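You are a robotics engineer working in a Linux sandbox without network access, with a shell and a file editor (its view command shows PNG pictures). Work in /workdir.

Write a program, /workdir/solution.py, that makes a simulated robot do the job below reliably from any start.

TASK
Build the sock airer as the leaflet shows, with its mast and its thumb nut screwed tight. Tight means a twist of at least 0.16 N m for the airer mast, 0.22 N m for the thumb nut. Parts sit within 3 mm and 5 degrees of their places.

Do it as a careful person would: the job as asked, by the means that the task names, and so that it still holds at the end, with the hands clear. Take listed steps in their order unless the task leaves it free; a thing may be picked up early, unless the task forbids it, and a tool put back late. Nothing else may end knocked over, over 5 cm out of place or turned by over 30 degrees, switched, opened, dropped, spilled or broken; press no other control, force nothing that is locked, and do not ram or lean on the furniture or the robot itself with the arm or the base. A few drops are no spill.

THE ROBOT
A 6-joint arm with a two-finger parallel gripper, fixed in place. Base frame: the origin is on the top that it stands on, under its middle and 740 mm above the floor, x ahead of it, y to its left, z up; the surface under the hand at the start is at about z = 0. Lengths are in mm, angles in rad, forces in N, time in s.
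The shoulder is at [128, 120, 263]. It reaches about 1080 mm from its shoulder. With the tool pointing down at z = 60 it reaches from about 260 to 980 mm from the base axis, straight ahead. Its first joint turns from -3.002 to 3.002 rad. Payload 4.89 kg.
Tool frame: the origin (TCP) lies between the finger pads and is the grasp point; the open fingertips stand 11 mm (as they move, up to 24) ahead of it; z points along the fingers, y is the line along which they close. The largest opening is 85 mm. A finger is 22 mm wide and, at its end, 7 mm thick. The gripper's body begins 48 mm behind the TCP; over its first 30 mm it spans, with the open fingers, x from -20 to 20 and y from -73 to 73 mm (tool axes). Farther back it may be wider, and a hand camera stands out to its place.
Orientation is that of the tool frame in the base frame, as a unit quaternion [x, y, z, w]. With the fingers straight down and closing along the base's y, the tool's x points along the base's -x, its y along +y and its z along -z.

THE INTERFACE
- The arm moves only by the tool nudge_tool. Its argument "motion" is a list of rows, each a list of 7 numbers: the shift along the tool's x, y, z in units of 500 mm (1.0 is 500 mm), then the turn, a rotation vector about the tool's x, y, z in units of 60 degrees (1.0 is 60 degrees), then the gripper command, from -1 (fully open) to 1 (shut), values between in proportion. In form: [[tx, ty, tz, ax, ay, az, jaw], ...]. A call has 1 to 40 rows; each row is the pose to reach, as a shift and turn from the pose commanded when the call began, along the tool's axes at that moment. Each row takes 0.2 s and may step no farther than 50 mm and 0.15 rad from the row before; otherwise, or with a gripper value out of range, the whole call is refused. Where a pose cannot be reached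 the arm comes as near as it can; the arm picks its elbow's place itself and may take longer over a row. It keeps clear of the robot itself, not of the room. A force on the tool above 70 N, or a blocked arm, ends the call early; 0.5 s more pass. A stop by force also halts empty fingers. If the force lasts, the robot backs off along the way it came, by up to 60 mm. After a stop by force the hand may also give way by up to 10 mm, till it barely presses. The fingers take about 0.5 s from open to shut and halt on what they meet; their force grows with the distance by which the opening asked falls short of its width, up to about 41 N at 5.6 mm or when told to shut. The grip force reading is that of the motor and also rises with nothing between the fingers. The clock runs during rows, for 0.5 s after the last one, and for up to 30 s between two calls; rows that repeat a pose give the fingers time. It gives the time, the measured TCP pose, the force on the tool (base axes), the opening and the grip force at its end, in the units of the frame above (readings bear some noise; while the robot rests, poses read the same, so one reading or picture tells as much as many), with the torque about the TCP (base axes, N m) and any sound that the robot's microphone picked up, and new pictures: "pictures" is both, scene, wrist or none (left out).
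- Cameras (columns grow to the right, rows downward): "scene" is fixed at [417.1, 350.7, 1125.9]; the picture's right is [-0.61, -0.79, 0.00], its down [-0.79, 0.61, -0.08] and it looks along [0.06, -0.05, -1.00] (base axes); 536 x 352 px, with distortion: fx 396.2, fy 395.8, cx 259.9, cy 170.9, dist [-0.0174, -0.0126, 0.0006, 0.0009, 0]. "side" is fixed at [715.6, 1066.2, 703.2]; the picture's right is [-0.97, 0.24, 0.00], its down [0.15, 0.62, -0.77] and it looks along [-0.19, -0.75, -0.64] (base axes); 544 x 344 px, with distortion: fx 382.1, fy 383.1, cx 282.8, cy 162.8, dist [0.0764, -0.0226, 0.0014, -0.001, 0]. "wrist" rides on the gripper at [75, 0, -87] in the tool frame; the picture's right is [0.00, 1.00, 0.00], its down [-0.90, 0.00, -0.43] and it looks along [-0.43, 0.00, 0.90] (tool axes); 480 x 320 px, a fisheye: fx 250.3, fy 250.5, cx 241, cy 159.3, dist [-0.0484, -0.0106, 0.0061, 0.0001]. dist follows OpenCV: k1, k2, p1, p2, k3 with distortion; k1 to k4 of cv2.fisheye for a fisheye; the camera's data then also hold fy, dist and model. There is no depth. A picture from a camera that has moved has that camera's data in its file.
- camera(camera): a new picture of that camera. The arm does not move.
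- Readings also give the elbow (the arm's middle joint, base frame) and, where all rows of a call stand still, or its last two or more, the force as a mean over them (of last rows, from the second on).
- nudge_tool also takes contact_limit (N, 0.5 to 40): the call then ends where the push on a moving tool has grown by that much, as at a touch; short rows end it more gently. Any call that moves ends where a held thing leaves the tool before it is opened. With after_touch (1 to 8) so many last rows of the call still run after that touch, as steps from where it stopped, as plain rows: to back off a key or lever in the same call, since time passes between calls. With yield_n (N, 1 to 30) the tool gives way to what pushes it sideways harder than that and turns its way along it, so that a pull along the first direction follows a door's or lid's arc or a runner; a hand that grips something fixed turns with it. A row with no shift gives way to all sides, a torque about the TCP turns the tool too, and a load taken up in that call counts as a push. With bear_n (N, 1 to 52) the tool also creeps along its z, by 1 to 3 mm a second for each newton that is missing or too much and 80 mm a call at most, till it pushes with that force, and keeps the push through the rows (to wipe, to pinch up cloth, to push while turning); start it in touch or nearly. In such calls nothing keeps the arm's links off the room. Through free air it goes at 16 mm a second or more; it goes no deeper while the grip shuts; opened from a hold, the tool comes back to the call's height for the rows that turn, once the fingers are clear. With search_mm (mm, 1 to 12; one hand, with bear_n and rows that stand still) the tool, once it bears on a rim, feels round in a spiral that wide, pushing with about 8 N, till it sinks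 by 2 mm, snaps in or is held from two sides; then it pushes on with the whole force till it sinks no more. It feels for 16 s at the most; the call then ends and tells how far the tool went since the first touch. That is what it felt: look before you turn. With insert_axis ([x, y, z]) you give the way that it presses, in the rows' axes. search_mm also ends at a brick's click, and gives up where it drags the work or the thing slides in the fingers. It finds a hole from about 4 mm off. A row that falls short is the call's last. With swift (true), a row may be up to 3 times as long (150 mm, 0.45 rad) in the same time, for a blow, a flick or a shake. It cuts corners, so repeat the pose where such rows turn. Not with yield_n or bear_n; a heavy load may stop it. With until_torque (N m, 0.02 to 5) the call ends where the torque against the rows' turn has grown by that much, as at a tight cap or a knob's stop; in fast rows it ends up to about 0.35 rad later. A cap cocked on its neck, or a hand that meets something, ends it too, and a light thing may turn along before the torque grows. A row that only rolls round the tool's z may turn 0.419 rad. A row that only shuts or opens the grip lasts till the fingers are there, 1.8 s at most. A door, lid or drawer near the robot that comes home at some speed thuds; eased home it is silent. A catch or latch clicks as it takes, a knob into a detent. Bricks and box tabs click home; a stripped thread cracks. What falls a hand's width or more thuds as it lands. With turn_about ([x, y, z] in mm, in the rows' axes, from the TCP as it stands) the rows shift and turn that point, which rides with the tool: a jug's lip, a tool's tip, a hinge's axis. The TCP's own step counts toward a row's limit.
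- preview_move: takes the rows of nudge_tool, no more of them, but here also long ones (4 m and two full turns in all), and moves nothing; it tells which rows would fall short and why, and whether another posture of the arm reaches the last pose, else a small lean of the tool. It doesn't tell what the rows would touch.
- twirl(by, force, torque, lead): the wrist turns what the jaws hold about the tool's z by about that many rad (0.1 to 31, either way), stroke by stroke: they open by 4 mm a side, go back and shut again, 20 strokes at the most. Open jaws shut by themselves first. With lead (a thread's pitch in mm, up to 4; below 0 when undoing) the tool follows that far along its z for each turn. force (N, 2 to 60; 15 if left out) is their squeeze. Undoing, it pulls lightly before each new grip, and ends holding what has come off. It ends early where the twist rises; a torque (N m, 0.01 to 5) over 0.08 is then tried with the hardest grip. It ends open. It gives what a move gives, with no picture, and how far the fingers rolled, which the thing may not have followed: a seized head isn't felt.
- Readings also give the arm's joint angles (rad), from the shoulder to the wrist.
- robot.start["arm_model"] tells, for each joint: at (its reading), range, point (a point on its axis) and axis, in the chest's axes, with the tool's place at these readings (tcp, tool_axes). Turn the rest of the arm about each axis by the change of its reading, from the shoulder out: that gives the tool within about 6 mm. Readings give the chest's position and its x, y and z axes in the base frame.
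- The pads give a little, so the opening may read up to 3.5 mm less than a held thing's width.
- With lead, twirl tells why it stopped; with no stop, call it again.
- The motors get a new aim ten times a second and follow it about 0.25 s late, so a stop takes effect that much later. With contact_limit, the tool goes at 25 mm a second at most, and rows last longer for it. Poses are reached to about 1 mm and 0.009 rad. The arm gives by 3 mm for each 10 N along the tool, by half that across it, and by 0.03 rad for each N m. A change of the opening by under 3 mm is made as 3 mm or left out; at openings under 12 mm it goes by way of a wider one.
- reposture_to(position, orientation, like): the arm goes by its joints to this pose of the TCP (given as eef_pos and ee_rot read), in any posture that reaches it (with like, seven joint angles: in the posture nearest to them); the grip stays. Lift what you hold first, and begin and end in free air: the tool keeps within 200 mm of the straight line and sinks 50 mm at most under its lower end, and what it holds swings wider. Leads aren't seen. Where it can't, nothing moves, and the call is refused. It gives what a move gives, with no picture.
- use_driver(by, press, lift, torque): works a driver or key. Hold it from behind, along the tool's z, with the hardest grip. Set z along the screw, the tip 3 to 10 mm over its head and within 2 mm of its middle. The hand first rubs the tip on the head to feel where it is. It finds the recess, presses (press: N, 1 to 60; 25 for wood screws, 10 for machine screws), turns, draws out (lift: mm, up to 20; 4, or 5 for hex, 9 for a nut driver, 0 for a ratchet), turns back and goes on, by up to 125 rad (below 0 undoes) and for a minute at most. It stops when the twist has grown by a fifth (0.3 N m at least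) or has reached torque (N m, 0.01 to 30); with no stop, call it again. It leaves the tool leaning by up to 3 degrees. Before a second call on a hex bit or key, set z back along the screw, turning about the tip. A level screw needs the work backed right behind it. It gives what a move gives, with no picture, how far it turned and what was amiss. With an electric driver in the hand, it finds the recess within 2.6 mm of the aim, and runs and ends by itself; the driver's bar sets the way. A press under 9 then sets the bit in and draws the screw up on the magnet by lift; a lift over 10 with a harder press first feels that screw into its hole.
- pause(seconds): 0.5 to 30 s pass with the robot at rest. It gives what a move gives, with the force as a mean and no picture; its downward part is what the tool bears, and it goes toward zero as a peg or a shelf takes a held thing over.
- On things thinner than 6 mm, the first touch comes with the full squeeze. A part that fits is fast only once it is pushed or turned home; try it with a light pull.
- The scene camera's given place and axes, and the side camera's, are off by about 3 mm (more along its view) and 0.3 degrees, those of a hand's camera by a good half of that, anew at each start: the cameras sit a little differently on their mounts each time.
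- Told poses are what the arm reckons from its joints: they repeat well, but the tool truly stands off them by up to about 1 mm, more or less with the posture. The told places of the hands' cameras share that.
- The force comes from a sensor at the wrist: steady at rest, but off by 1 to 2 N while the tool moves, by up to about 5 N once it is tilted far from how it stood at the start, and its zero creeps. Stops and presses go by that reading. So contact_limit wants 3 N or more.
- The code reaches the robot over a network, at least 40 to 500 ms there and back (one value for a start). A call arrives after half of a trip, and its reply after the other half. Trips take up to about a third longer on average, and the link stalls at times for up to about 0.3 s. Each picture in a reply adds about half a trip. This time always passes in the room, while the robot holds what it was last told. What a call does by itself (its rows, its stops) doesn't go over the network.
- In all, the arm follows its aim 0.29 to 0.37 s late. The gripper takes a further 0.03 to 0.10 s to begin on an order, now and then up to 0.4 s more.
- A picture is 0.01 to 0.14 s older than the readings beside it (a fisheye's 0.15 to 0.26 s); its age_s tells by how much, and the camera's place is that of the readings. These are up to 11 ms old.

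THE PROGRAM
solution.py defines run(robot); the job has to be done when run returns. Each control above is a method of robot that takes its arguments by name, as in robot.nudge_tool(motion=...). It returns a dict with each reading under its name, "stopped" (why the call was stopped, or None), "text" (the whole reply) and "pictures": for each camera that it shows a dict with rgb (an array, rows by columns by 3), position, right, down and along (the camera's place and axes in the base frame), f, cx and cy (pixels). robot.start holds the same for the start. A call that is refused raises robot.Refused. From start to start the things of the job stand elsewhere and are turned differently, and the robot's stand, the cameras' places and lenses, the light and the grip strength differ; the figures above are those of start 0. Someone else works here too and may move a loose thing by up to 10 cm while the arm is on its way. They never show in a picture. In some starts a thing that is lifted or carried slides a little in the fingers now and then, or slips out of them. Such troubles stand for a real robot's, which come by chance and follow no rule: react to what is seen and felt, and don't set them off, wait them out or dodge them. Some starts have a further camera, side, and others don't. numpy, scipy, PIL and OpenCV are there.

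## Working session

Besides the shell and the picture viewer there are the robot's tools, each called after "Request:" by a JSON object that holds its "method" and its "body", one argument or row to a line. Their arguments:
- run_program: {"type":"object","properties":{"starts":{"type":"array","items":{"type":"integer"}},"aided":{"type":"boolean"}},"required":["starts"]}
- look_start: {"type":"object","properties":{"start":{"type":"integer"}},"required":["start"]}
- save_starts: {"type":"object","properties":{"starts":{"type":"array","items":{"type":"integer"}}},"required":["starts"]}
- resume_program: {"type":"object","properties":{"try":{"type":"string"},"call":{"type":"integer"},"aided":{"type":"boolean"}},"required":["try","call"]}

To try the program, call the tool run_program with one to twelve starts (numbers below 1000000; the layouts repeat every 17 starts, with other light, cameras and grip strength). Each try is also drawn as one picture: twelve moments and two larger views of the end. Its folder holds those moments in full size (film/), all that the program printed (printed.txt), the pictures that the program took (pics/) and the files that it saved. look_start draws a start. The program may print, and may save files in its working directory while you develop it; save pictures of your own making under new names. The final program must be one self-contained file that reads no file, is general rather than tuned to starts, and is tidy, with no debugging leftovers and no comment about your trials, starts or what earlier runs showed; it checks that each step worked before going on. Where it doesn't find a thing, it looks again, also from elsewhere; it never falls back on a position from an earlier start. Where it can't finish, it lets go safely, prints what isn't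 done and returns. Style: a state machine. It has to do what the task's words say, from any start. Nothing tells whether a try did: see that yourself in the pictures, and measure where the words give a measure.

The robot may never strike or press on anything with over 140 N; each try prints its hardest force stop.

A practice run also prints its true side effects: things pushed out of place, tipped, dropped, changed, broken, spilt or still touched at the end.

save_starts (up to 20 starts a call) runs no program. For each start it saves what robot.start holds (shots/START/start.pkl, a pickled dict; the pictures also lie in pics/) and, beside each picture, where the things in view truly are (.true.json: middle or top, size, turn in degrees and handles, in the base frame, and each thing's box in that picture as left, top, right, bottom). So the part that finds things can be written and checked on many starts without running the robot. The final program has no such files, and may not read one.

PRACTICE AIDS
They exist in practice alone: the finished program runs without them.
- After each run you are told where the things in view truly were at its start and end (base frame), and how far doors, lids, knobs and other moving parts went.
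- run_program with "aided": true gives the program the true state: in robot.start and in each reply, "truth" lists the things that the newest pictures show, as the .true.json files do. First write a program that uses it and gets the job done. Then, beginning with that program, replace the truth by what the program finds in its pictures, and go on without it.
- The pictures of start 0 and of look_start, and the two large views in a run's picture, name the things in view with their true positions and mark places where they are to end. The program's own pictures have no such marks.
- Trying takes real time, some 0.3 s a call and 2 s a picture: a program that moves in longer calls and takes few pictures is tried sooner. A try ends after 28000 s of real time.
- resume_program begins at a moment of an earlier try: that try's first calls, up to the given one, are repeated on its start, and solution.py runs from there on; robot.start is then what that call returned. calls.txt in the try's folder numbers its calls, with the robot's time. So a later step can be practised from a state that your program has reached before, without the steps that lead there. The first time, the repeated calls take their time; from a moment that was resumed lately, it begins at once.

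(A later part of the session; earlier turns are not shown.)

```bash
cd /workdir && cat src/job.py
```

```text
# ---------------------------------------------------------------- the job

@dataclass
class Fitting:
    """How a part goes on: heights of its origin when set down and of the rim that it has to pass, the height
    from which it is let go, the force and width of its search, and how far the hand stands back to see past it."""
    height: float
    rim: float
    drop: float
    force: float
    width: float
    peek: float = 0.0


@dataclass
class Thread:
    """How a part is screwed on: the TCP's height over its origin, and the twist to give it, in N m."""
    hold: float
    opening: float
    torque: float


FITTINGS = {DISH: Fitting(SEAT[DISH], STUD_TOP, 3, 6, 3, 35), MAST: Fitting(42, STUD_TOP, 2, 8, 4),
            CROWN: Fitting(SEAT[CROWN], MAST_TOP, 3, 6, 3), ARM: Fitting(SEAT[ARM], SEAT[ARM] + TANG, 4, 4, 2, 15),
            DISC: Fitting(SEAT[DISC], MAST_TOP, 2, 5, 3), NUT: Fitting(225, MAST_TOP, 2, 6, 3)}
THREADS = {MAST: Thread(144, 40, 0.24), NUT: Thread(28, 48, 0.3)}
AWKWARD, TRIES_PER_GRASP, PATIENCE = 4.0, 3, 14


State = Enum("State", "SURVEY CALIBRATE CHOOSE SEEK LOOK GRASP SET_ASIDE AIM INSERT RELEASE CHECK SCREW "
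                      "RECOVER GIVE_UP DONE")


class Missing(Trouble):
    """A part is not where it was."""

    def __init__(self, part):
        super().__init__(f"the {part.kind.name} is not where it was")
        self.part = part


class Job:
    """The state machine. Each state is the method of its name and gives the next state."""

    def __init__(self, robot):
        self.robot, self.hand = robot, Hand(robot)
        self.room = Room(self.hand.kinematics)
        self.part, self.missing = self.room.foot, None
        self.grip, self.seat, self.aside = None, None, False
        self.shunned, self.moved_aside = [], set()
        self.misses = self.vain_searches = 0

    def run(self):
        state = State.SURVEY
        while state is not State.DONE:
            try:
                state = getattr(self, state.name.lower())()
            except (Trouble, self.robot.Refused) as trouble:
                print(f"{state.name.lower()}, {self.part.kind.name}: {trouble}")
                state = self.after(trouble, state)

    def after(self, trouble, state):
        """The state that deals with a trouble."""
        self.part.troubles += 1
        if state is State.GIVE_UP:
            return State.DONE
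        if isinstance(trouble, Slipped) and state is State.INSERT:
            return State.RELEASE
        if isinstance(trouble, Slipped):
            self.missing, self.part.pose = self.part, self.load_pose().at_height(0)
        elif isinstance(trouble, Missing):
            self.missing = trouble.part
        elif isinstance(trouble, OutOfReach) and state in (State.LOOK, State.GRASP) and self.grip:
            self.shunned.append(self.grip)
        elif state in (State.AIM, State.INSERT):
            self.misses += 1
            self.aside = self.aside or self.misses >= TRIES_PER_GRASP
        return State.RECOVER if self.part.troubles < PATIENCE else State.GIVE_UP

    # ------------------------------------------------------------ moving and looking

    def space(self, opening=None):
        if self.hand.holding:
            return self.room.space(self.grip.width, self.part, self.grip.pose.inv())
        return self.room.space(opening or self.hand.opening)

    def go(self, goal, opening=None):
        """Takes the hand to a pose by a clear way."""
        route = self.space(opening).route(self.hand.pose, goal)
        if route is None:
            raise Trouble("there is no clear way")
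        if opening and not self.hand.holding:
            self.hand.opening = opening
        self.hand.move(*route)

    def rise(self):
        self.hand.move(self.space().way_up(self.hand.pose, SKY)[1])

    def over(self, point, height, leans=(0.0,), yaws=YAWS):
        """The easiest pose that points the hand at a place from a height."""
        space, poses = self.space(), [pointing_down(yaw, lean) for lean in leans for yaw in yaws]
        poses = [Pose(point - R[:, 2] * (height - point[2]) / -R[2, 2], R) for R in poses]
        return min(poses, key=lambda pose: space.cost(pose, 3) + 0.1 * pose.gap(self.hand.pose)[1])

    def overview(self, aside=0.0):
        """Views from high over the work, on the line from the robot to where the scene camera looks, or beside it."""
        camera, origin = told_camera(self.robot.start["pictures"]["scene"]), self.hand.kinematics.origin
        way = bearing(camera.p - camera.R[:, 2] * camera.p[2] / camera.R[2, 2] - origin) + aside
        views = [self.hand.scene_view()]
        for reach, side in ((430, 1), (430, -1), (720, -1), (720, 1)):
            pose = Pose(origin + reach * heading(way), pointing_down(way + side * math.pi / 2)).at_height(SKY)
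            if self.space().cost(pose, 3) < 2:
                self.go(pose, NARROW_OPENING)
                views.append(self.hand.wrist_view())
        return views + [self.hand.scene_view()]

    def load_pose(self):
        return self.hand.pose @ self.grip.pose.inv()

    def unhidden(self, view, part):
        """A view without the load, and without what stands higher than a part."""
        bodies = [other.pose(other.kind.points) for other in self.room.others(part)
                  if other.pose.p[2] > part.pose.p[2] + 9 and not (self.hand.holding and other is self.part)]
        if self.hand.holding and part is not self.part:
            bodies.append(self.load_pose()(self.part.kind.points))
        return view.without(bodies)

    def sightings(self, views, part, spotter=spot, last=None):
        """Where some views suggest that a part lies, the likeliest first, leaving out what is accounted for."""
        def rank(score, pose, view):
            near_last = last is not None and math.hypot(*(pose.p - last.p)[:2]) < 200
            return np.linalg.norm(pose.p - view.camera.p) / 3000 - score - 0.2 * near_last

        others = self.room.others(part)
        twins = [other.pose(other.kind.points) for other in others if other.kind is part.kind and self.room.frame]
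        others = [other for other in others if not (other.fitted and (part.fitted or other.pose.p[2] > 100))]
        found = [(rank(score, pose, view), Part(part.kind, pose))
                 for view in views for score, pose in spotter(view.without(twins), part.kind)]
        return [self.room.rested(seen) for _, seen in sorted(found, key=lambda pair: pair[0])
                if self.room.is_open_table(seen.middle) and not any(other.covers(seen.middle) for other in others)]

    def lay_out(self):
        """Places the parts and the furniture from the survey's views. Only small parts may stay unfound."""
        room = self.room
        room.forget()
        for part in sorted(room.parts, key=lambda part: (part.kind is not ARM, part.kind is NUT)):
            found = self.sightings(self.surveyed, part, spot_racked if part.kind is ARM else spot)
            if found:
                part.pose = found[0]
            elif part.kind in (ARM, FOOT):
                raise Trouble(f"no {part.kind.name} was found")
            if part is room.of_kind(ARM)[-1]:
                room.furnish(self.surveyed)

    def recognise(self, part, view, known=True):
        """Measures a loose part in a close view, where it was or wherever else that view shows it.

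        Gives how far it was off, sideways.
        """
        clear, before, least = self.unhidden(view, part), part.middle, 0.42 if part.kind is MAST else 0.58
        fit = fit_loose(clear, part.kind, part.pose)
        if not (known and fit.good(least + 0.12)):
            guesses = self.sightings([view], part)[:16 if part.kind in (ARM, *TIPPING) else 3]
            fit = best_fit([fit] + [fit_loose(clear, part.kind, guess) for guess in guesses])
        if not fit.good(least):
            raise Missing(part)
        part.pose = fit.pose
        return math.hypot(*(part.middle - before)[:2])

    def confirm(self, part, guess):
        """Looks closely, and from the side, at a place where a part may lie."""
        if part is self.room.foot:
            self.room.move_airer(guess.p)
            self.go(self.over(part.middle, SKY), FULL_OPENING)
            self.measure_airer(self.hand.wrist_view())
        else:
            part.pose = guess
            yaws = [bearing(guess.R[:, 1]) + off for off in (0, 0.4, -0.4, 3.1, 2.7, 3.5)] if part.kind is ARM else YAWS
            self.go(self.over(part.middle, 150, (0, 0.5, -0.5), yaws), FULL_OPENING)
            self.recognise(part, self.hand.wrist_view(), known=False)

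    def measure_airer(self, view):
        foot = self.room.foot
        fit = fit_shape(self.unhidden(view, foot), FOOT.shape, foot.pose, (15, 15, 0, 0, 0, 0))
        if not fit.good():
            raise Missing(foot)
        self.room.move_airer(fit.pose.p)

    def measure_crown(self, view):
        crown = self.room.crown
        shape = crown_shape(tuple(self.room.open_pockets()))
        fit = fit_shape(self.unhidden(view, crown), shape, crown.pose, (3, 3, 0.5, 0.03, 0.03, 0.15), NEAR,
                        crown.pose.shifted(12 * UP))
        if not fit.good():
            raise Trouble("the crown is not seen on the mast")
        self.room.move_crown(fit.pose)

    def measure_load(self, view):
        """Measures the part in the fingers. One that has slid far in them is to be laid down and taken anew."""
        guess = view.tool @ self.grip.pose.inv()
        fit = fit_held(view, self.part.kind, guess)
        if not fit.good():
            raise Trouble("it is not seen in the fingers")
        self.grip = replace(self.grip, pose=fit.pose.inv() @ view.tool)
        if fit.pose.gap(guess)[1] > 0.14:
            self.aside = True
            raise Trouble("it has swung in the fingers")

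    def see_seated(self, part, play):
        """Measures a part on the airer, from other sides if it does not show from here."""
        for attempt in range(3):
            if attempt:
                yaw = bearing(self.hand.pose.R[:, 0]) + 2
                self.go(self.over(part.middle, part.pose.p[2] + part.kind.height + 70, yaws=(yaw, yaw + 0.5)))
            view = self.hand.wrist_view()
            fit = fit_seated(self.unhidden(view, part), part.kind, part.pose, play)
            if fit.good():
                return fit
        part.fitted = False
        raise Missing(part)

    # ------------------------------------------------------------ where parts go

    def seats(self, part):
        """The poses that a part may be set down in, each with a cost."""
        axis = self.room.foot.pose.at_height(FITTINGS[part.kind].height).p
        if part.kind is ARM:
            return self.room.pocket_seats()
        if part.kind is CROWN:
            blind = self.hand.kinematics.swivel(axis)
            return [(0, Pose(axis, turn((blind + pocket_angle(i + 0.5)) * UP))) for i in range(POCKETS)]
        return [(0, Pose(axis, turn(yaw * UP))) for yaw in YAWS]

    def plan_grasp(self):
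        """Picks the grasp, and decides whether the part has to be laid down elsewhere first."""
        part, room, near = self.part, self.room, self.hand.pose
        self.aside = self.aside or (part.kind in TIPPING and not part.upright)
        cost, grasp = (BLOCKED, None) if self.aside else room.best_grasp(part, self.seats(part), near, self.shunned)
        if cost >= BLOCKED or (cost > AWKWARD and part.kind is not ARM and part not in self.moved_aside):
            other_cost, other = room.best_grasp(part, room.resting_places(part), near, self.shunned)
            if other_cost < cost - 2:
                self.aside, grasp = True, other
        self.grip = grasp

    def height_over_seat(self):
        return self.load_pose().p[2] - self.seat.p[2]

    # ------------------------------------------------------------ the states

    def survey(self):
        """Finds the kit and what stands round it."""
        hand, origin = self.hand, self.hand.kinematics.origin
        hand.move(Pose(origin + 430 * heading(bearing(hand.pose.p - origin)), hand.pose.R).at_height(SKY))
        self.surveyed += self.overview(0.1 * self.room.foot.troubles)
        self.lay_out()
        return State.CALIBRATE

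    def calibrate(self):
        """Finds how the hand's camera sits, from views of the foot from several sides."""
        foot, views = self.room.foot, []
        ahead = self.hand.kinematics.swivel(foot.pose.p)
        for yaw, lean, height in ((1.0, 0, 130), (2.1, -0.3, 200), (3.1, 0.35, 120), (4.2, -0.2, 100), (5.3, 0, 180)):
            pose = self.over(foot.pose.p, height, [lean], [ahead + yaw])
            self.go(pose if self.space().cost(pose, 2) < 2 else self.over(foot.pose.p, height + 30), FULL_OPENING)
            views.append(self.hand.wrist_view())
        places = [fit_shape(view, FOOT.shape, foot.pose, (15, 15, 0, 0, 0, 0)).pose.p for view in views]
        correction, fit = fit_mount(views, FOOT.shape, Pose(np.median(places, 0)))
        if not fit.good(0.5):
            raise Missing(foot)
        self.hand.mount = self.hand.mount @ correction
        for view in self.surveyed:
            view.camera = view.tool @ self.hand.mount if view.tool else view.camera
        self.lay_out()
        self.room.move_airer(fit.pose.p)
        return State.CHOOSE

    def choose(self):
        """Takes up the next part in the leaflet's order."""
        room = self.room
        loose = [part for part in room.parts if not part.fitted]
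        if not loose:
            self.rise()
            return State.DONE
        self.part, self.aside, self.shunned = loose[0], False, []
        if self.part.kind is ARM:
            self.part = min((part for part in loose if part.kind is ARM),
                            key=lambda part: np.linalg.norm(part.middle - room.foot.pose.p))
            for later in loose:
                if len(room.open_pockets()) == POCKETS and later.kind is not ARM and later.pose is not None \
                        and later not in self.moved_aside and room.cost_under_arms(later) > AWKWARD:
                    self.part, self.aside = later, True
        self.missing = self.part if self.part.pose is None else None
        return State.SEEK if self.missing else State.LOOK

    def seek(self):
        """Looks for a missing part from above, then closely where it may lie, nearest to its last place first."""
        part, dish, tried = self.missing, self.room.of_kind(DISH)[0], []
        last, marker = part.pose, dish if part is self.room.foot and dish.fitted else part
        guesses = self.sightings(self.overview((0, 0.5, -0.5)[self.vain_searches % 3]), marker)
        for guess in sorted(guesses, key=lambda guess: bool(last) and math.hypot(*(guess.p - last.p)[:2]) > 220):
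            place = Part(part.kind, guess).middle
            if len(tried) < 4 and all(np.linalg.norm(place - old) > 45 for old in tried):
                tried.append(place)
                with contextlib.suppress(Trouble):
                    self.confirm(part, guess)
                    self.missing, self.vain_searches = None, 0
                    return self.resume()
        if part is self.room.foot:
            self.room.move_airer(last.p)
        part.pose = last
        self.vain_searches += 1
        if self.vain_searches > 4:
            return State.GIVE_UP
        raise Trouble(f"the {part.kind.name} is nowhere to be seen")

    def look(self):
        """Measures the part from above, from over its likely grasp if it has one."""
        part = self.part
        self.plan_grasp()
        if self.grip:
            self.go(backed(part.pose @ self.grip.pose, HOVER), self.grip.opening)
        else:
            self.go(self.over(part.middle, 150, (0, 0.5, -0.5)), FULL_OPENING)
        if self.recognise(part, self.hand.wrist_view()) > 25:
            raise Trouble("it has moved")
        return State.GRASP

    def grasp(self):
        """Takes the part, after a last look at it between the open fingers."""
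        hand, part = self.hand, self.part
        self.plan_grasp()
        if self.grip is None:
            raise Trouble("there is no room to take it")
        tool = part.pose @ self.grip.pose
        self.go(backed(tool, HOVER), self.grip.opening)
        blocked = hand.touch(backed(tool, 4))
        if self.recognise(part, hand.wrist_view()) > 4:
            raise Trouble("it has moved")
        tool = part.pose @ self.grip.pose
        if not blocked and hand.touch(tool):
            hand.move(backed(hand.pose, 1))
        if hand.pose.gap(tool)[0] > 3.5 or not hand.shut_on(self.grip.width):
            self.shunned.append(self.grip)
            raise Trouble("the fingers did not get round it")
        on_airer = math.hypot(*(part.pose.p - self.room.foot.pose.p)[:2]) < 30
        lifted = hand.pose.shifted(max(LIFT, on_airer * (FITTINGS[part.kind].rim + 10 - part.pose.p[2])) * UP)
        hand.move(lifted, backed(lifted, HOVER - LIFT))
        self.misses = 0
        return State.SET_ASIDE if self.aside else State.AIM

    def set_aside(self):
        """Lays the part down where it is easy to take."""
        hand, part = self.hand, self.part
        self.seat = self.room.best_seat(part, self.grip, self.room.resting_places(part))[1]
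        if self.seat is None:
            raise Trouble("there is no room to lay it down")
        tool = self.seat @ self.grip.pose
        self.go(tool.shifted(HOVER * UP))
        for _ in range(2):
            hand.touch(tool.shifted(-2 * UP), 4)
            if self.height_over_seat() < 2:
                break
        if self.height_over_seat() > 30:
            raise Trouble("something is in the way")
        hand.open_to(self.grip.opening)
        part.pose = self.seat
        part.troubles += 1
        self.moved_aside.add(part)
        hand.move(backed(hand.pose, HOVER))
        return State.CHOOSE if part.troubles < PATIENCE else State.GIVE_UP

    def aim(self):
        """Brings the part over the airer, and measures both in one picture."""
        part, fitting = self.part, FITTINGS[self.part.kind]
        seat = self.room.best_seat(part, self.grip, self.seats(part))[1]
        if seat is None:
            raise Trouble("its seat cannot be reached")
        hover = seat.at_height(fitting.rim + 25) @ self.grip.pose
        upright = Pose(hover.p, turn(shortest_turn(hover.R[:, 2], -UP)) @ hover.R)
        self.go(hover.toward(upright, 0.6) @ Pose(-fitting.peek * EX))
        view = self.hand.wrist_view()
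        self.measure_load(view)
        self.measure_airer(view)
        if part.kind is ARM:
            self.measure_crown(view)
        self.seat = self.room.best_seat(part, self.grip, [(cost + option.gap(seat)[1], option)
                                                          for cost, option in self.seats(part)])[1]
        return State.INSERT

    def insert(self):
        """Lowers the part onto its seat, feeling for the way where it lands on a rim."""
        hand, fitting = self.hand, FITTINGS[self.part.kind]
        home, lead, up = self.seat @ self.grip.pose, self.grip.pose.inv().p, self.seat.R[:, 2]
        over_rim = home.shifted((fitting.rim - fitting.height + 2) * up)
        self.go(over_rim.shifted(15 * UP))
        if hand.touch(over_rim, 6) and hand.pose.gap(over_rim)[0] > 1.5:
            raise Trouble("it meets the rim too early")
        for _ in range(3 if self.part.kind is ARM else 1):
            hand.settle(over_rim, lead, 0.25 if self.part.kind is ARM else 0.5)
            landed = hand.touch(home.shifted(-7 * up), 4)
            if self.height_over_seat() < fitting.rim - fitting.height - 3:
                break
            if self.part.kind is ARM:
                hand.move(hand.pose.shifted(2 * up))
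        if not landed:
            raise Trouble("it met no seat")
        for _ in range(3):
            before = self.height_over_seat()
            if before < fitting.drop or hand.search(-up, fitting.force, fitting.width) and self.height_over_seat() < 6:
                return State.RELEASE
            if self.height_over_seat() > before - 1.5:
                break
        if self.height_over_seat() > fitting.drop + 0.5:
            raise Trouble(f"it stays {self.height_over_seat():.0f} mm over its seat")
        return State.RELEASE

    def release(self):
        hand, part = self.hand, self.part
        hand.open_to(self.grip.opening)
        self.room.build_in(part, self.seat)
        hand.move(backed(hand.pose, 50))
        return State.CHECK

    def check(self):
        """Sees that the part sits where it was put."""
        part = self.part
        fit = self.see_seated(part, 3.0)
        offset = Part(part.kind, fit.pose).middle - part.middle
        if part.kind is CROWN:
            self.room.move_crown(fit.pose)
        if offset[2] > (6 if part.kind is ARM else 4.5) or np.linalg.norm(offset) > 14:
            part.pose, part.fitted = fit.pose, False
            raise Trouble("it has not stayed in its seat")
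        return State.SCREW if part.kind in THREADS else State.CHOOSE

    def screw(self):
        """Turns the mast or the nut from above till it is tight."""
        hand, part, thread = self.hand, self.part, THREADS[self.part.kind]
        self.go(self.over(self.room.foot.pose.p, MAST_TOP + 60), thread.opening)
        self.measure_airer(hand.wrist_view())
        tool = Pose(self.room.foot.pose.p, hand.pose.R).at_height(part.pose.p[2] + thread.hold)
        hand.move(tool.at_height(hand.pose.p[2]))
        if hand.touch(tool) and hand.pose.gap(tool)[0] > 4:
            raise Trouble("the fingers did not get round it")
        hand.settle(tool, np.zeros(3), 0.4)
        for _ in range(5):
            rolled, tight = hand.twirl(31, thread.torque)
            part.pose = part.pose.at_height(max(part.pose.p[2] - PITCH * rolled / (2 * math.pi), SEAT[part.kind]))
            if tight:
                break
        hand.open_to(thread.opening)
        hand.move(hand.pose.at_height(MAST_TOP + 60))
        if not tight:
            raise Trouble("it does not become tight")
        self.measure_airer(hand.wrist_view())
        standing = self.see_seated(part, 0.3).pose.p[2] - SEAT[part.kind]
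        if standing > 3.5:
            raise Trouble(f"it is tight {standing:.0f} mm over its seat")
        part.pose = part.pose.at_height(SEAT[part.kind])
        return State.CHOOSE

    def recover(self):
        """Gets the hand clear after a trouble."""
        hand = self.hand
        if not hand.holding:
            hand.open_to(max(hand.opening, self.grip.opening if self.grip else FULL_OPENING))
        self.hand.move(self.space().way_up(hand.pose, min(hand.pose.p[2] + HOVER, SKY))[1])
        return State.SEEK if self.missing else self.resume()

    def resume(self):
        """The state that carries the work on."""
        if self.part is self.room.foot:
            return State.CALIBRATE if self.room.fixtures and self.part.pose else State.SURVEY
        if self.hand.holding:
            return State.SET_ASIDE if self.aside else State.AIM
        if self.part.fitted:
            return State.SCREW if self.part.kind in THREADS else State.CHOOSE
        return State.LOOK

    def give_up(self):
        print("not done:", ", ".join(part.kind.name for part in self.room.parts if not part.fitted))
        if self.hand.holding:
            self.set_aside()
        self.rise()
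        return State.DONE


def run(robot):
    Job(robot).run()
```

```bash
cd /workdir && cat src/kin.py src/vision.py
```

```text
"""Builds the sock airer: dish, mast, crown, six arms, locking disc and thumb nut, in the leaflet's order.

Every part is found in pictures, taken with a grasp planned round its neighbours, measured again
in the fingers, and felt onto its seat. Lengths are in mm, angles in rad, in the robot's base frame.
"""
import contextlib
import copy
import itertools
import math
from dataclasses import dataclass, replace
from enum import Enum
from functools import cached_property, lru_cache

import cv2
import numpy as np
from scipy import ndimage
from scipy.optimize import least_squares
from scipy.spatial.transform import Rotation

EX, EY, UP = np.eye(3)
YAWS = np.radians(np.arange(0, 360, 15))
ARM_JOINTS = [0, 1, 3, 4, 5, 6]


# ---------------------------------------------------------------- geometry

def unit(v):
    v = np.asarray(v, float)
    return v / np.linalg.norm(v)


def turn(rotvec):
    return Rotation.from_rotvec(rotvec).as_matrix()


def rotvec(matrix):
    return Rotation.from_matrix(matrix).as_rotvec()


def heading(angle):
    return np.array([math.cos(angle), math.sin(angle), 0.0])


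def bearing(v):
    return math.atan2(v[1], v[0])


def wrap(angle, period=2 * math.pi):
    return (angle + period / 2) % period - period / 2


def axes(z, x_hint):
    """Rotation whose z is given and whose x lies as near to x_hint as it can."""
    z = unit(z)
    x = unit(x_hint - z * (x_hint @ z))
    return np.column_stack([x, np.cross(z, x), z])


def shortest_turn(start, end):
    """The rotation vector that takes one unit vector to another."""
    axis = np.cross(start, end)
    return axis * math.atan2(np.linalg.norm(axis), start @ end) / (np.linalg.norm(axis) + 1e-12)


def pointing_down(yaw, lean=0.0):
    """Tool axes with the camera's side toward yaw, and the hand leant toward that side by lean."""
    return axes(-UP, heading(yaw)) @ turn(-lean * EY)


class Pose:
    """A rigid transform: place p and axes R."""

    def __init__(self, p=(0.0, 0.0, 0.0), R=np.eye(3)):
        self.p, self.R = np.array(p, float), np.array(R, float)

    def __matmul__(self, other):
        return Pose(self.p + self.R @ other.p, self.R @ other.R)

    def __call__(self, points):
        return np.asarray(points, float) @ self.R.T + self.p

    def inv(self):
        return Pose(-self.R.T @ self.p, self.R.T)

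    def shifted(self, by):
        return Pose(self.p + by, self.R)

    def at_height(self, z):
        return Pose((self.p[0], self.p[1], z), self.R)

    def toward(self, other, t):
        return Pose(self.p + t * (other.p - self.p), self.R @ turn(t * rotvec(self.R.T @ other.R)))

    def gap(self, other):
        """Distance and angle to another pose."""
        return np.linalg.norm(other.p - self.p), np.linalg.norm(rotvec(self.R.T @ other.R))


class Kinematics:
    """Closed-form model of the arm, elbow up, in the posture family that it starts in."""

    def __init__(self, start):
        model = start["arm_model"]
        point = np.array(model["point"])[ARM_JOINTS]
        side = np.array(model["axis"][1])
        self.range = np.array(model["range"])[ARM_JOINTS]
        self.origin = np.array(start["chest position"]) + point[0]
        flat = point - np.outer(point @ side, side)
        self.upper, self.fore = np.linalg.norm(np.diff(flat[1:4], axis=0), axis=1)
        self.offset = (point[5] - point[0]) @ side
        self.wrist = math.sqrt(np.sum((flat[5] - flat[4]) ** 2) - ((point[5] - point[4]) @ model["axis"][6]) ** 2)
        self.tool = (np.array(model["tcp"]) - point[4]) @ model["axis"][6]

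    def chain(self, q):
        """The tool's pose, and the shoulder, elbow and three wrist points."""
        out, side = heading(q[0]), heading(q[0] + math.pi / 2)
        elbow = self.origin + self.upper * (math.sin(q[1]) * out + math.cos(q[1]) * UP)
        wrist1 = elbow + self.fore * (math.sin(q[1] + q[2]) * out + math.cos(q[1] + q[2]) * UP)
        pitch = q[1] + q[2] - q[3]
        link = math.cos(pitch) * out - math.sin(pitch) * UP
        wrist2 = wrist1 + self.offset * side
        wrist3 = wrist2 + self.wrist * link
        z = math.cos(q[4]) * side - math.sin(q[4]) * (math.sin(pitch) * out + math.cos(pitch) * UP)
        x = -link * math.cos(q[5]) - np.cross(z, link) * math.sin(q[5])
        pose = Pose(wrist3 + self.tool * z, np.column_stack([x, np.cross(z, x), z]))
        return pose, (self.origin, elbow, wrist1, wrist2, wrist3)

    def swivel(self, point):
        """The first joint's angle with the wrist over a point: the one yaw that the camera's side cannot face."""
        x, y, _ = point - self.origin
        return math.atan2(y, x) - math.asin(self.offset / max(math.hypot(x, y), self.offset))

    def solve(self, pose):
        """Joint angles for a pose, or None where it is out of reach or near a limit."""
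        z = pose.R[:, 2]
        centre = pose.p - self.tool * z - self.origin
        if math.hypot(centre[0], centre[1]) < self.offset + 40:
            return None
        q0 = self.swivel(centre + self.origin)
        out, side = heading(q0), heading(q0 + math.pi / 2)
        q4 = math.acos(np.clip(z @ side, -1, 1))
        pitch = math.atan2(-z @ out, -z[2])
        link = math.cos(pitch) * out - math.sin(pitch) * UP
        wrist1 = centre - self.wrist * link
        a, b = wrist1 @ out, wrist1[2]
        bend = (a * a + b * b - self.upper ** 2 - self.fore ** 2) / (2 * self.upper * self.fore)
        if abs(bend) >= 1:
            return None
        q2 = math.acos(bend)
        q1 = math.atan2(a, b) - math.atan2(self.fore * math.sin(q2), self.upper + self.fore * bend)
        x = pose.R[:, 0]
        q = np.array([q0, q1, q2, q1 + q2 - pitch, q4, math.atan2(-np.cross(z, link) @ x, -link @ x)])
        inside = np.all(q > self.range[:, 0] + 0.06) and np.all(q < self.range[:, 1] - 0.06)
        return q if inside and q2 > 0.25 and math.sin(q4) > 0.3 else None


# ---------------------------------------------------------------- the hand's form

FINGER_REACH = ([0, 18, 26, 34, 41, 50, 58, 70, 85], [24, 24, 23.7, 23, 22.3, 21, 19.4, 16.3, 10.7])
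FINGER_HALF_WIDTH = 11
FULL_OPENING = 85


def finger_reach(opening):
    """How far the fingertips stand ahead of the TCP."""
    return float(np.interp(opening, *FINGER_REACH))


def finger_blocks(opening):
    """The fingers as convex blocks, each a list of corners in the tool frame."""
    tip, half = finger_reach(opening), opening / 2
    knuckle = (half + 25.5, tip - 51)
    outlines = [
        (FINGER_HALF_WIDTH, [(half, tip), (half + 7.5, tip), (half + 7.5, tip - 38), (half, tip - 38)]),
        (13.5, [(half + 7, tip - 15), (half + 14, tip - 19), (half + 32, tip - 50), (half + 26, tip - 58),
                (half + 2, tip - 45)]),
        (13.5, [(knuckle[0] + 6, knuckle[1]), (knuckle[0] - 6, knuckle[1]), (56, -88), (68, -88), (63, -58)]),
        (19.5, [(half + 13, tip - 39), (half + 1, tip - 39), (6, -78), (22, -78), knuckle]),
    ]
    return [np.array([(x, side * y, z) for y, z in outline for x in (-depth, depth)])
            for side in (-1, 1) for depth, outline in outlines]


def thinned(points, cell):
    """One of the points for each cell of a grid, the earliest first."""
    return points[np.sort(np.unique(np.round(points / cell), axis=0, return_index=True)[1])]


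@lru_cache
def hand_balls(opening):
    """The hand with its camera as balls in the tool frame: rows of x, y, z and radius."""
    points = np.array([a + t * (b - a) for t in (0, 1, 0.5, 0.25, 0.75) for block in finger_blocks(opening)
                       for a, b in itertools.combinations(block, 2)])
    points = np.vstack([thinned(points[points[:, 2] > 0], 4), thinned(points[points[:, 2] <= 0], 12)])
    body = [(0, 0, z, 44) for z in range(-105, -230, -30)]
    camera = [(x, 0, z, 24) for x in (-36, 50, 78) for z in (-96, -116)]
    return np.vstack([np.column_stack([points, np.zeros(len(points))]), body, camera])


# ---------------------------------------------------------------- pictures

def ramp(value, low, high):
    return np.clip((value - low) / (high - low), 0, 1).astype(np.float32)


class View:
    """A picture, the pose of the camera that took it, and a mask of the pixels that show the room."""

    def __init__(self, picture, camera=None, tool=None):
        self.lens, self.tool = picture, tool
        self.camera = camera or told_camera(picture)
        self.rgb = np.asarray(picture["rgb"], np.float32)
        self.usable = np.zeros(self.rgb.shape[:2], np.float32)
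        self.usable[3:-3, 3:-3] = 1
        self.last_row = len(self.usable)
        if picture["model"] == "fisheye":
            rows, cols = np.indices(self.usable.shape)
            self.usable[np.hypot(cols - picture["cx"], rows - picture["cy"]) > 0.97 * picture["f"]] = 0

    def hide(self, points, margin=4):
        """Masks the pixels that a convex body covers."""
        hull = cv2.convexHull(self.project(points).clip(-5000, 5000).round().astype(np.int32))
        cv2.fillConvexPoly(self.usable, hull, 0)
        cv2.polylines(self.usable, [hull], True, 0, 2 * margin)

    def without(self, bodies):
        """The same view with some convex bodies masked."""
        view = copy.copy(self)
        view.usable, view.colours = self.usable.copy(), self.colours
        for points in bodies:
            view.hide(points, 2)
        return view

    def hide_hand(self, opening):
        self.last_row = int(self.project(self.tool((30, 0, -62)))[1]) - 4
        self.usable[self.last_row:] = 0
        for block in finger_blocks(opening):
            self.hide(self.tool(block))

    def project(self, points, camera=None):
        camera, lens, k = camera or self.camera, self.lens, self.lens["dist"]
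        x, y, z = np.moveaxis((points - camera.p) @ camera.R, -1, 0)
        if lens["model"] == "fisheye":
            r = np.hypot(x, y) + 1e-9
            t = np.arctan2(r, z)
            t2 = np.minimum(t * t, 2.0)
            scale = t * (1 + t2 * (k[0] + t2 * (k[1] + t2 * (k[2] + t2 * k[3])))) / r
            u, v = x * scale, y * scale
        else:
            x, y = x / np.maximum(z, 1), y / np.maximum(z, 1)
            r2 = np.minimum(x * x + y * y, 1.5)
            scale = 1 + r2 * (k[0] + r2 * (k[1] + r2 * k[4]))
            u = x * scale + 2 * k[2] * x * y + k[3] * (r2 + 2 * x * x)
            v = y * scale + k[2] * (r2 + 2 * y * y) + 2 * k[3] * x * y
        return np.stack([lens["cx"] + lens["f"] * u, lens["cy"] + lens["fy"] * v], -1)

    @staticmethod
    def sample(image, uv):
        """The image's values at pixel positions of any shape; zero outside it."""
        grid = np.clip(uv, -9, 9999).reshape(len(uv), -1, 2).astype(np.float32)
        values = cv2.remap(image, grid, None, cv2.INTER_LINEAR)
        return values.reshape(uv.shape[:-1] + image.shape[2:])

    def share(self, colour, points):
        """How much of a colour shows at a set of points (the last axis but one); hidden points count half."""
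        uv = self.project(points)
        seen = self.sample(self.usable, uv)
        return (self.sample(self.colours[colour], uv) * seen).sum(-1) / (0.5 + 0.5 * seen).sum(-1)

    @cached_property
    def colours(self):
        """How well each pixel matches each named colour, from 0 to 1."""
        r, g, b = np.moveaxis(cv2.GaussianBlur(self.rgb, (0, 0), 0.7) + 6, -1, 0)
        teal, warm = (g - r) / (g + r), (g - b) / (g + b)
        blue = ramp(-warm, 0.06, 0.13) * ramp((b - r) / (b + r), 0.05, 0.18)
        table = ramp(teal, 0.045, 0.105) * (1 - blue)
        level = g / (np.median(g[table > 0.9]) if (table > 0.9).any() else 120.0)
        plain = (1 - table) * (1 - blue) * ramp(teal, -0.2, -0.12)
        neutral = plain * ramp(-warm, -0.12, -0.07)
        black = np.maximum(ramp(-level, -0.75, -0.5) * plain, ramp(-level, -0.42, -0.3) * (1 - blue) * ramp(g - r, -40, -20))
        wood = ramp(warm, 0.06, 0.11) * ramp(-warm, -0.4, -0.27) * ramp(-teal, -0.01, 0.02) * ramp(level, 0.5, 0.8)
        return {
            "blue": blue,
            "bluish": ramp(-warm, 0, 0.25),
            "red": ramp(-teal, 0.12, 0.24),
            "yellow": ramp(warm, 0.27, 0.40) * ramp(teal, -0.2, -0.13),
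            "white": neutral * ramp(level, 0.9, 1.15),
            "grey": np.maximum(neutral * ramp(-level, -1.45, -1.2), black),
            "metal": neutral,
            "black": black,
            "wood": wood,
            "table": table * (1 - black),
            "ground": np.maximum(table * (1 - black), wood),
        }


def told_camera(picture):
    return Pose(picture["position"], np.column_stack([picture[key] for key in ("right", "down", "along")]))


# ---------------------------------------------------------------- shapes and their fit to pictures

OUTLINE, CREASE, HOLE = range(3)


class Shape:
    """A thing's edges in its own frame. Each is a point, a tangent and the normals of its two faces."""

    def __init__(self, rounding=0.0):
        self.rounding = rounding
        self.edges, self.kinds, self.colours, self.drums = np.zeros((0, 4, 3)), [], [], []

    def prism(self, corners, low, high, colour, kind=OUTLINE, pitch=2.0, frame=Pose()):
        """Adds a prism over an anticlockwise outline; of a hole, only the upper rim."""
        corners = np.array([(x, y, 0.0) for x, y in corners])
        sides = np.roll(corners, -1, 0) - corners
        normals = np.array([np.cross(unit(side), UP) for side in sides])
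        rows = []
        for i, (corner, side, normal) in enumerate(zip(corners, sides, normals)):
            count = max(1, int(np.linalg.norm(side) / pitch))
            margin = 0.5 if count == 1 else 1.5 / np.linalg.norm(side)
            for t in np.linspace(margin, 1 - margin, count):
                point = corner + t * side
                rows.append((point + high * UP, unit(side), UP, -normal if kind == HOLE else normal, kind))
                if kind != HOLE:
                    rows.append((point + low * UP, unit(side), -UP, normal, OUTLINE))
            if kind != HOLE:
                rows += [(corner + z * UP, UP, normals[i - 1], normal, OUTLINE)
                         for z in np.arange(low + 1.5, high - 1, pitch)]
        edges = np.array([row[:4] for row in rows]) @ frame.R.T
        edges[:, 0] += frame.p
        self.edges = np.vstack([self.edges, edges])
        self.kinds += [row[4] for row in rows]
        self.colours += [colour] * len(rows)
        return self

    def cylinder(self, diameter, low, high, colour, kind=OUTLINE):
        count = int(np.clip(diameter * 1.5, 24, 110))
        radius = diameter / 2 * (1 + 2.5 / count ** 2)
        if kind != HOLE:
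            self.drums.append((diameter / 2, low, high))
        return self.prism([radius * heading(2 * math.pi * i / count)[:2] for i in range(count)], low, high, colour, kind)

    def seen_from(self, eye, inner):
        """Points, tangents, outward directions and colours of the edges that show from the eye."""
        (point, tangent, first, second), kind = np.moveaxis(self.edges, 1, 0), np.array(self.kinds)
        sight = eye - point
        sight /= np.linalg.norm(sight, axis=1)[:, None]
        front, other = (sight * first).sum(1) > 0, (sight * second).sum(1) > 0
        outline = (front != other) & (kind != HOLE)
        if len(self.drums) > 1:
            index = np.flatnonzero(outline)
            steps = np.r_[-np.arange(1, 60, 1.5), np.arange(1, 60, 1.5)]
            line = point[index, None] + steps[:, None] * sight[index, None]
            radius, z = np.hypot(line[..., 0], line[..., 1]), line[..., 2]
            for drum, low, high in self.drums:
                outline[index[((radius < drum - 0.3) & (z > low + 0.2) & (z < high - 0.2)).any(1)]] = False
        across = np.cross(tangent, sight)
        across *= (np.sign((across * (first + second)).sum(1)) / (np.linalg.norm(across, axis=1) + 1e-9))[:, None]
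        square = outline & ((first * second).sum(1) < 0.5)
        point = point + self.rounding * square[:, None] * (across - first - second)
        keep = outline | (inner & front & ((kind == HOLE) | (other & (kind == CREASE))))
        outward = np.where(outline[:, None], first + second, second)
        return point[keep], tangent[keep], outward[keep], np.array(self.colours)[keep]


def match_edges(view, shape, pose, reach, fine):
    """Pairs a shape's edges with the picture's: by colour from afar, by contrast when fine.

    Gives the shape's points, the pixels found for them, the normals there, and how many were sought.
    """
    point, tangent, outward, colour = shape.seen_from(pose.inv()(view.camera.p), fine)
    uv = view.project(pose(point))
    along = view.project(pose(point + 0.3 * tangent)) - uv
    along /= np.linalg.norm(along, axis=1)[:, None] + 1e-9
    normal = np.column_stack([along[:, 1], -along[:, 0]])
    normal *= np.sign(((view.project(pose(point + 0.3 * outward)) - uv) * normal).sum(1) + 1e-12)[:, None]
    shown = view.sample(view.usable, uv) > 0.99 if len(uv) else np.zeros(0, bool)
    point, uv, along, normal, colour = (a[shown] for a in (point, uv, along, normal, colour))
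    if not len(point):
        return point, uv, normal, 0
    offsets = np.arange(-reach - 3, reach + 3.01, 0.5)
    line = uv[:, None] + offsets[:, None] * normal[:, None]
    match = np.zeros(line.shape[:2], np.float32)
    for name in set(colour):
        match[colour == name] = view.sample(view.colours[name], line[colour == name])
    inside, outside = match[:, :-8], match[:, 8:]
    if fine:
        profile = sum(view.sample(view.rgb, line + shift * along[:, None]) for shift in (-0.8, 0, 0.8)) / 3
        strength = np.linalg.norm(profile[:, 5:-3] - profile[:, 3:-5], axis=2)
        strength /= 8 + 0.2 * profile.mean((1, 2))[:, None]
        score = strength * (0.15 + inside) * (1.2 - 0.6 * outside)
    else:
        strength = score = (inside - outside + match[:, 2:-6] - match[:, 6:-2]) / 3
    offsets = offsets[4:-4]
    score = score * (view.sample(view.usable, line[:, 4:-4]) > 0.5) * np.exp(-0.35 * (offsets / reach) ** 2)
    peaks = (strength[:, 1:-1] >= strength[:, :-2]) & (strength[:, 1:-1] >= strength[:, 2:])
    best = 1 + np.argmax(score[:, 1:-1] * peaks, 1)
    index = np.arange(len(best))
    before, peak, after = (strength[index, best + i] for i in (-1, 0, 1))
    offset = offsets[best] + np.clip(0.25 * (after - before) / (2 * peak - before - after + 1e-6), -0.5, 0.5)
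    good = peaks[index, best - 1] & (score[index, best] > 0.17)
    return point[good], (uv + offset[:, None] * normal)[good], normal[good], len(point)


@dataclass
class Fit:
    """A fitted pose, with the share and the number of edge points that the pictures bear out."""
    pose: Pose
    share: float
    count: int

    def good(self, share=0.42):
        return self.share >= share and self.count >= 18


FINE = [(3, True), (2, True), (1.5, True), (1.5, True)]
NEAR = [(9, False), (5, False)] + FINE
WIDE = [(16, False)] + NEAR


def descend(views, shape, poses, unknowns, stages, doubt=0.5):
    """Moves a shape till its edges lie on those in some views. Gives the unknowns and the fit.

    poses(x) gives the shape's pose for each view, from unknowns x that are each about 1 at the most.
    The greater the doubt in the edges, the nearer x stays to zero. Blur may widen the whole outline
    by a fraction of a pixel, which is fitted too.
    """
    def misses(x):
        return np.concatenate([((view.project(pose(point)) - uv) * normal).sum(1) + 0.3 * x[-1]
                               for view, pose, (point, uv, normal, _) in zip(views, poses(x[:-1]), pairs)])

    x = np.zeros(unknowns + 1)
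    for reach, fine in stages:
        pairs = [match_edges(view, shape, pose, reach, fine) for view, pose in zip(views, poses(x[:-1]))]
        if min(len(pair[0]) for pair in pairs) < 8:
            return x[:-1], Fit(poses(x[:-1])[0], 0.0, 0)
        for _ in range(4):
            miss = misses(x)
            slope = np.array([(misses(x + 1e-3 * e) - miss) / 1e-3 for e in np.eye(len(x))])
            weighted = slope / (1 + (miss / (0.3 * reach)) ** 2) / (doubt * reach) ** 2
            x = x - np.linalg.solve(weighted @ slope.T + np.eye(len(x)), weighted @ miss + x)
    count = int((np.abs(misses(x)) < 0.9).sum())
    return x[:-1], Fit(poses(x[:-1])[0], count / sum(pair[3] for pair in pairs), count)


def fit_shape(view, shape, pose, slack, stages=WIDE, about=None):
    """Measures a shape near a pose.

    slack is how far it may be off, in mm along and rad round the axes of the frame `about`
    (the base's axes at the shape's origin if left out); a zero holds that freedom fixed.
    """
    about = about or Pose(pose.p)
    steps, local = np.diag(slack)[np.flatnonzero(slack)], about.inv() @ pose

    def moved(x):
        step = x @ steps
        return [about @ Pose(step[:3], turn(step[3:])) @ local]

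    fit = descend([view], shape, moved, len(steps), stages)[1]
    if fit.share < 0.85 and stages is not FINE:
        fine = descend([view], shape, moved, len(steps), FINE)[1]
        return fine if fine.count > 1.1 * fit.count else fit
    return fit


def best_fit(fits):
    return max(fits, key=lambda fit: fit.share * fit.count)


def fit_mount(views, shape, pose):
    """The correction of the hand camera's pose that makes several views of one level thing agree, and its fit."""
    def correction(x):
        return Pose(x[:3] * (2.5, 2.5, 3), turn(0.004 * x[3:6]))

    def placed(x):
        return pose.shifted(10 * (x[6] * EX + x[7] * EY))

    def seen(x):
        return [view.camera @ (view.camera @ correction(x)).inv() @ placed(x) for view in views]

    x, fit = descend(views, shape, seen, 8, WIDE + FINE, 1.5)
    return correction(x), replace(fit, pose=placed(x))
```

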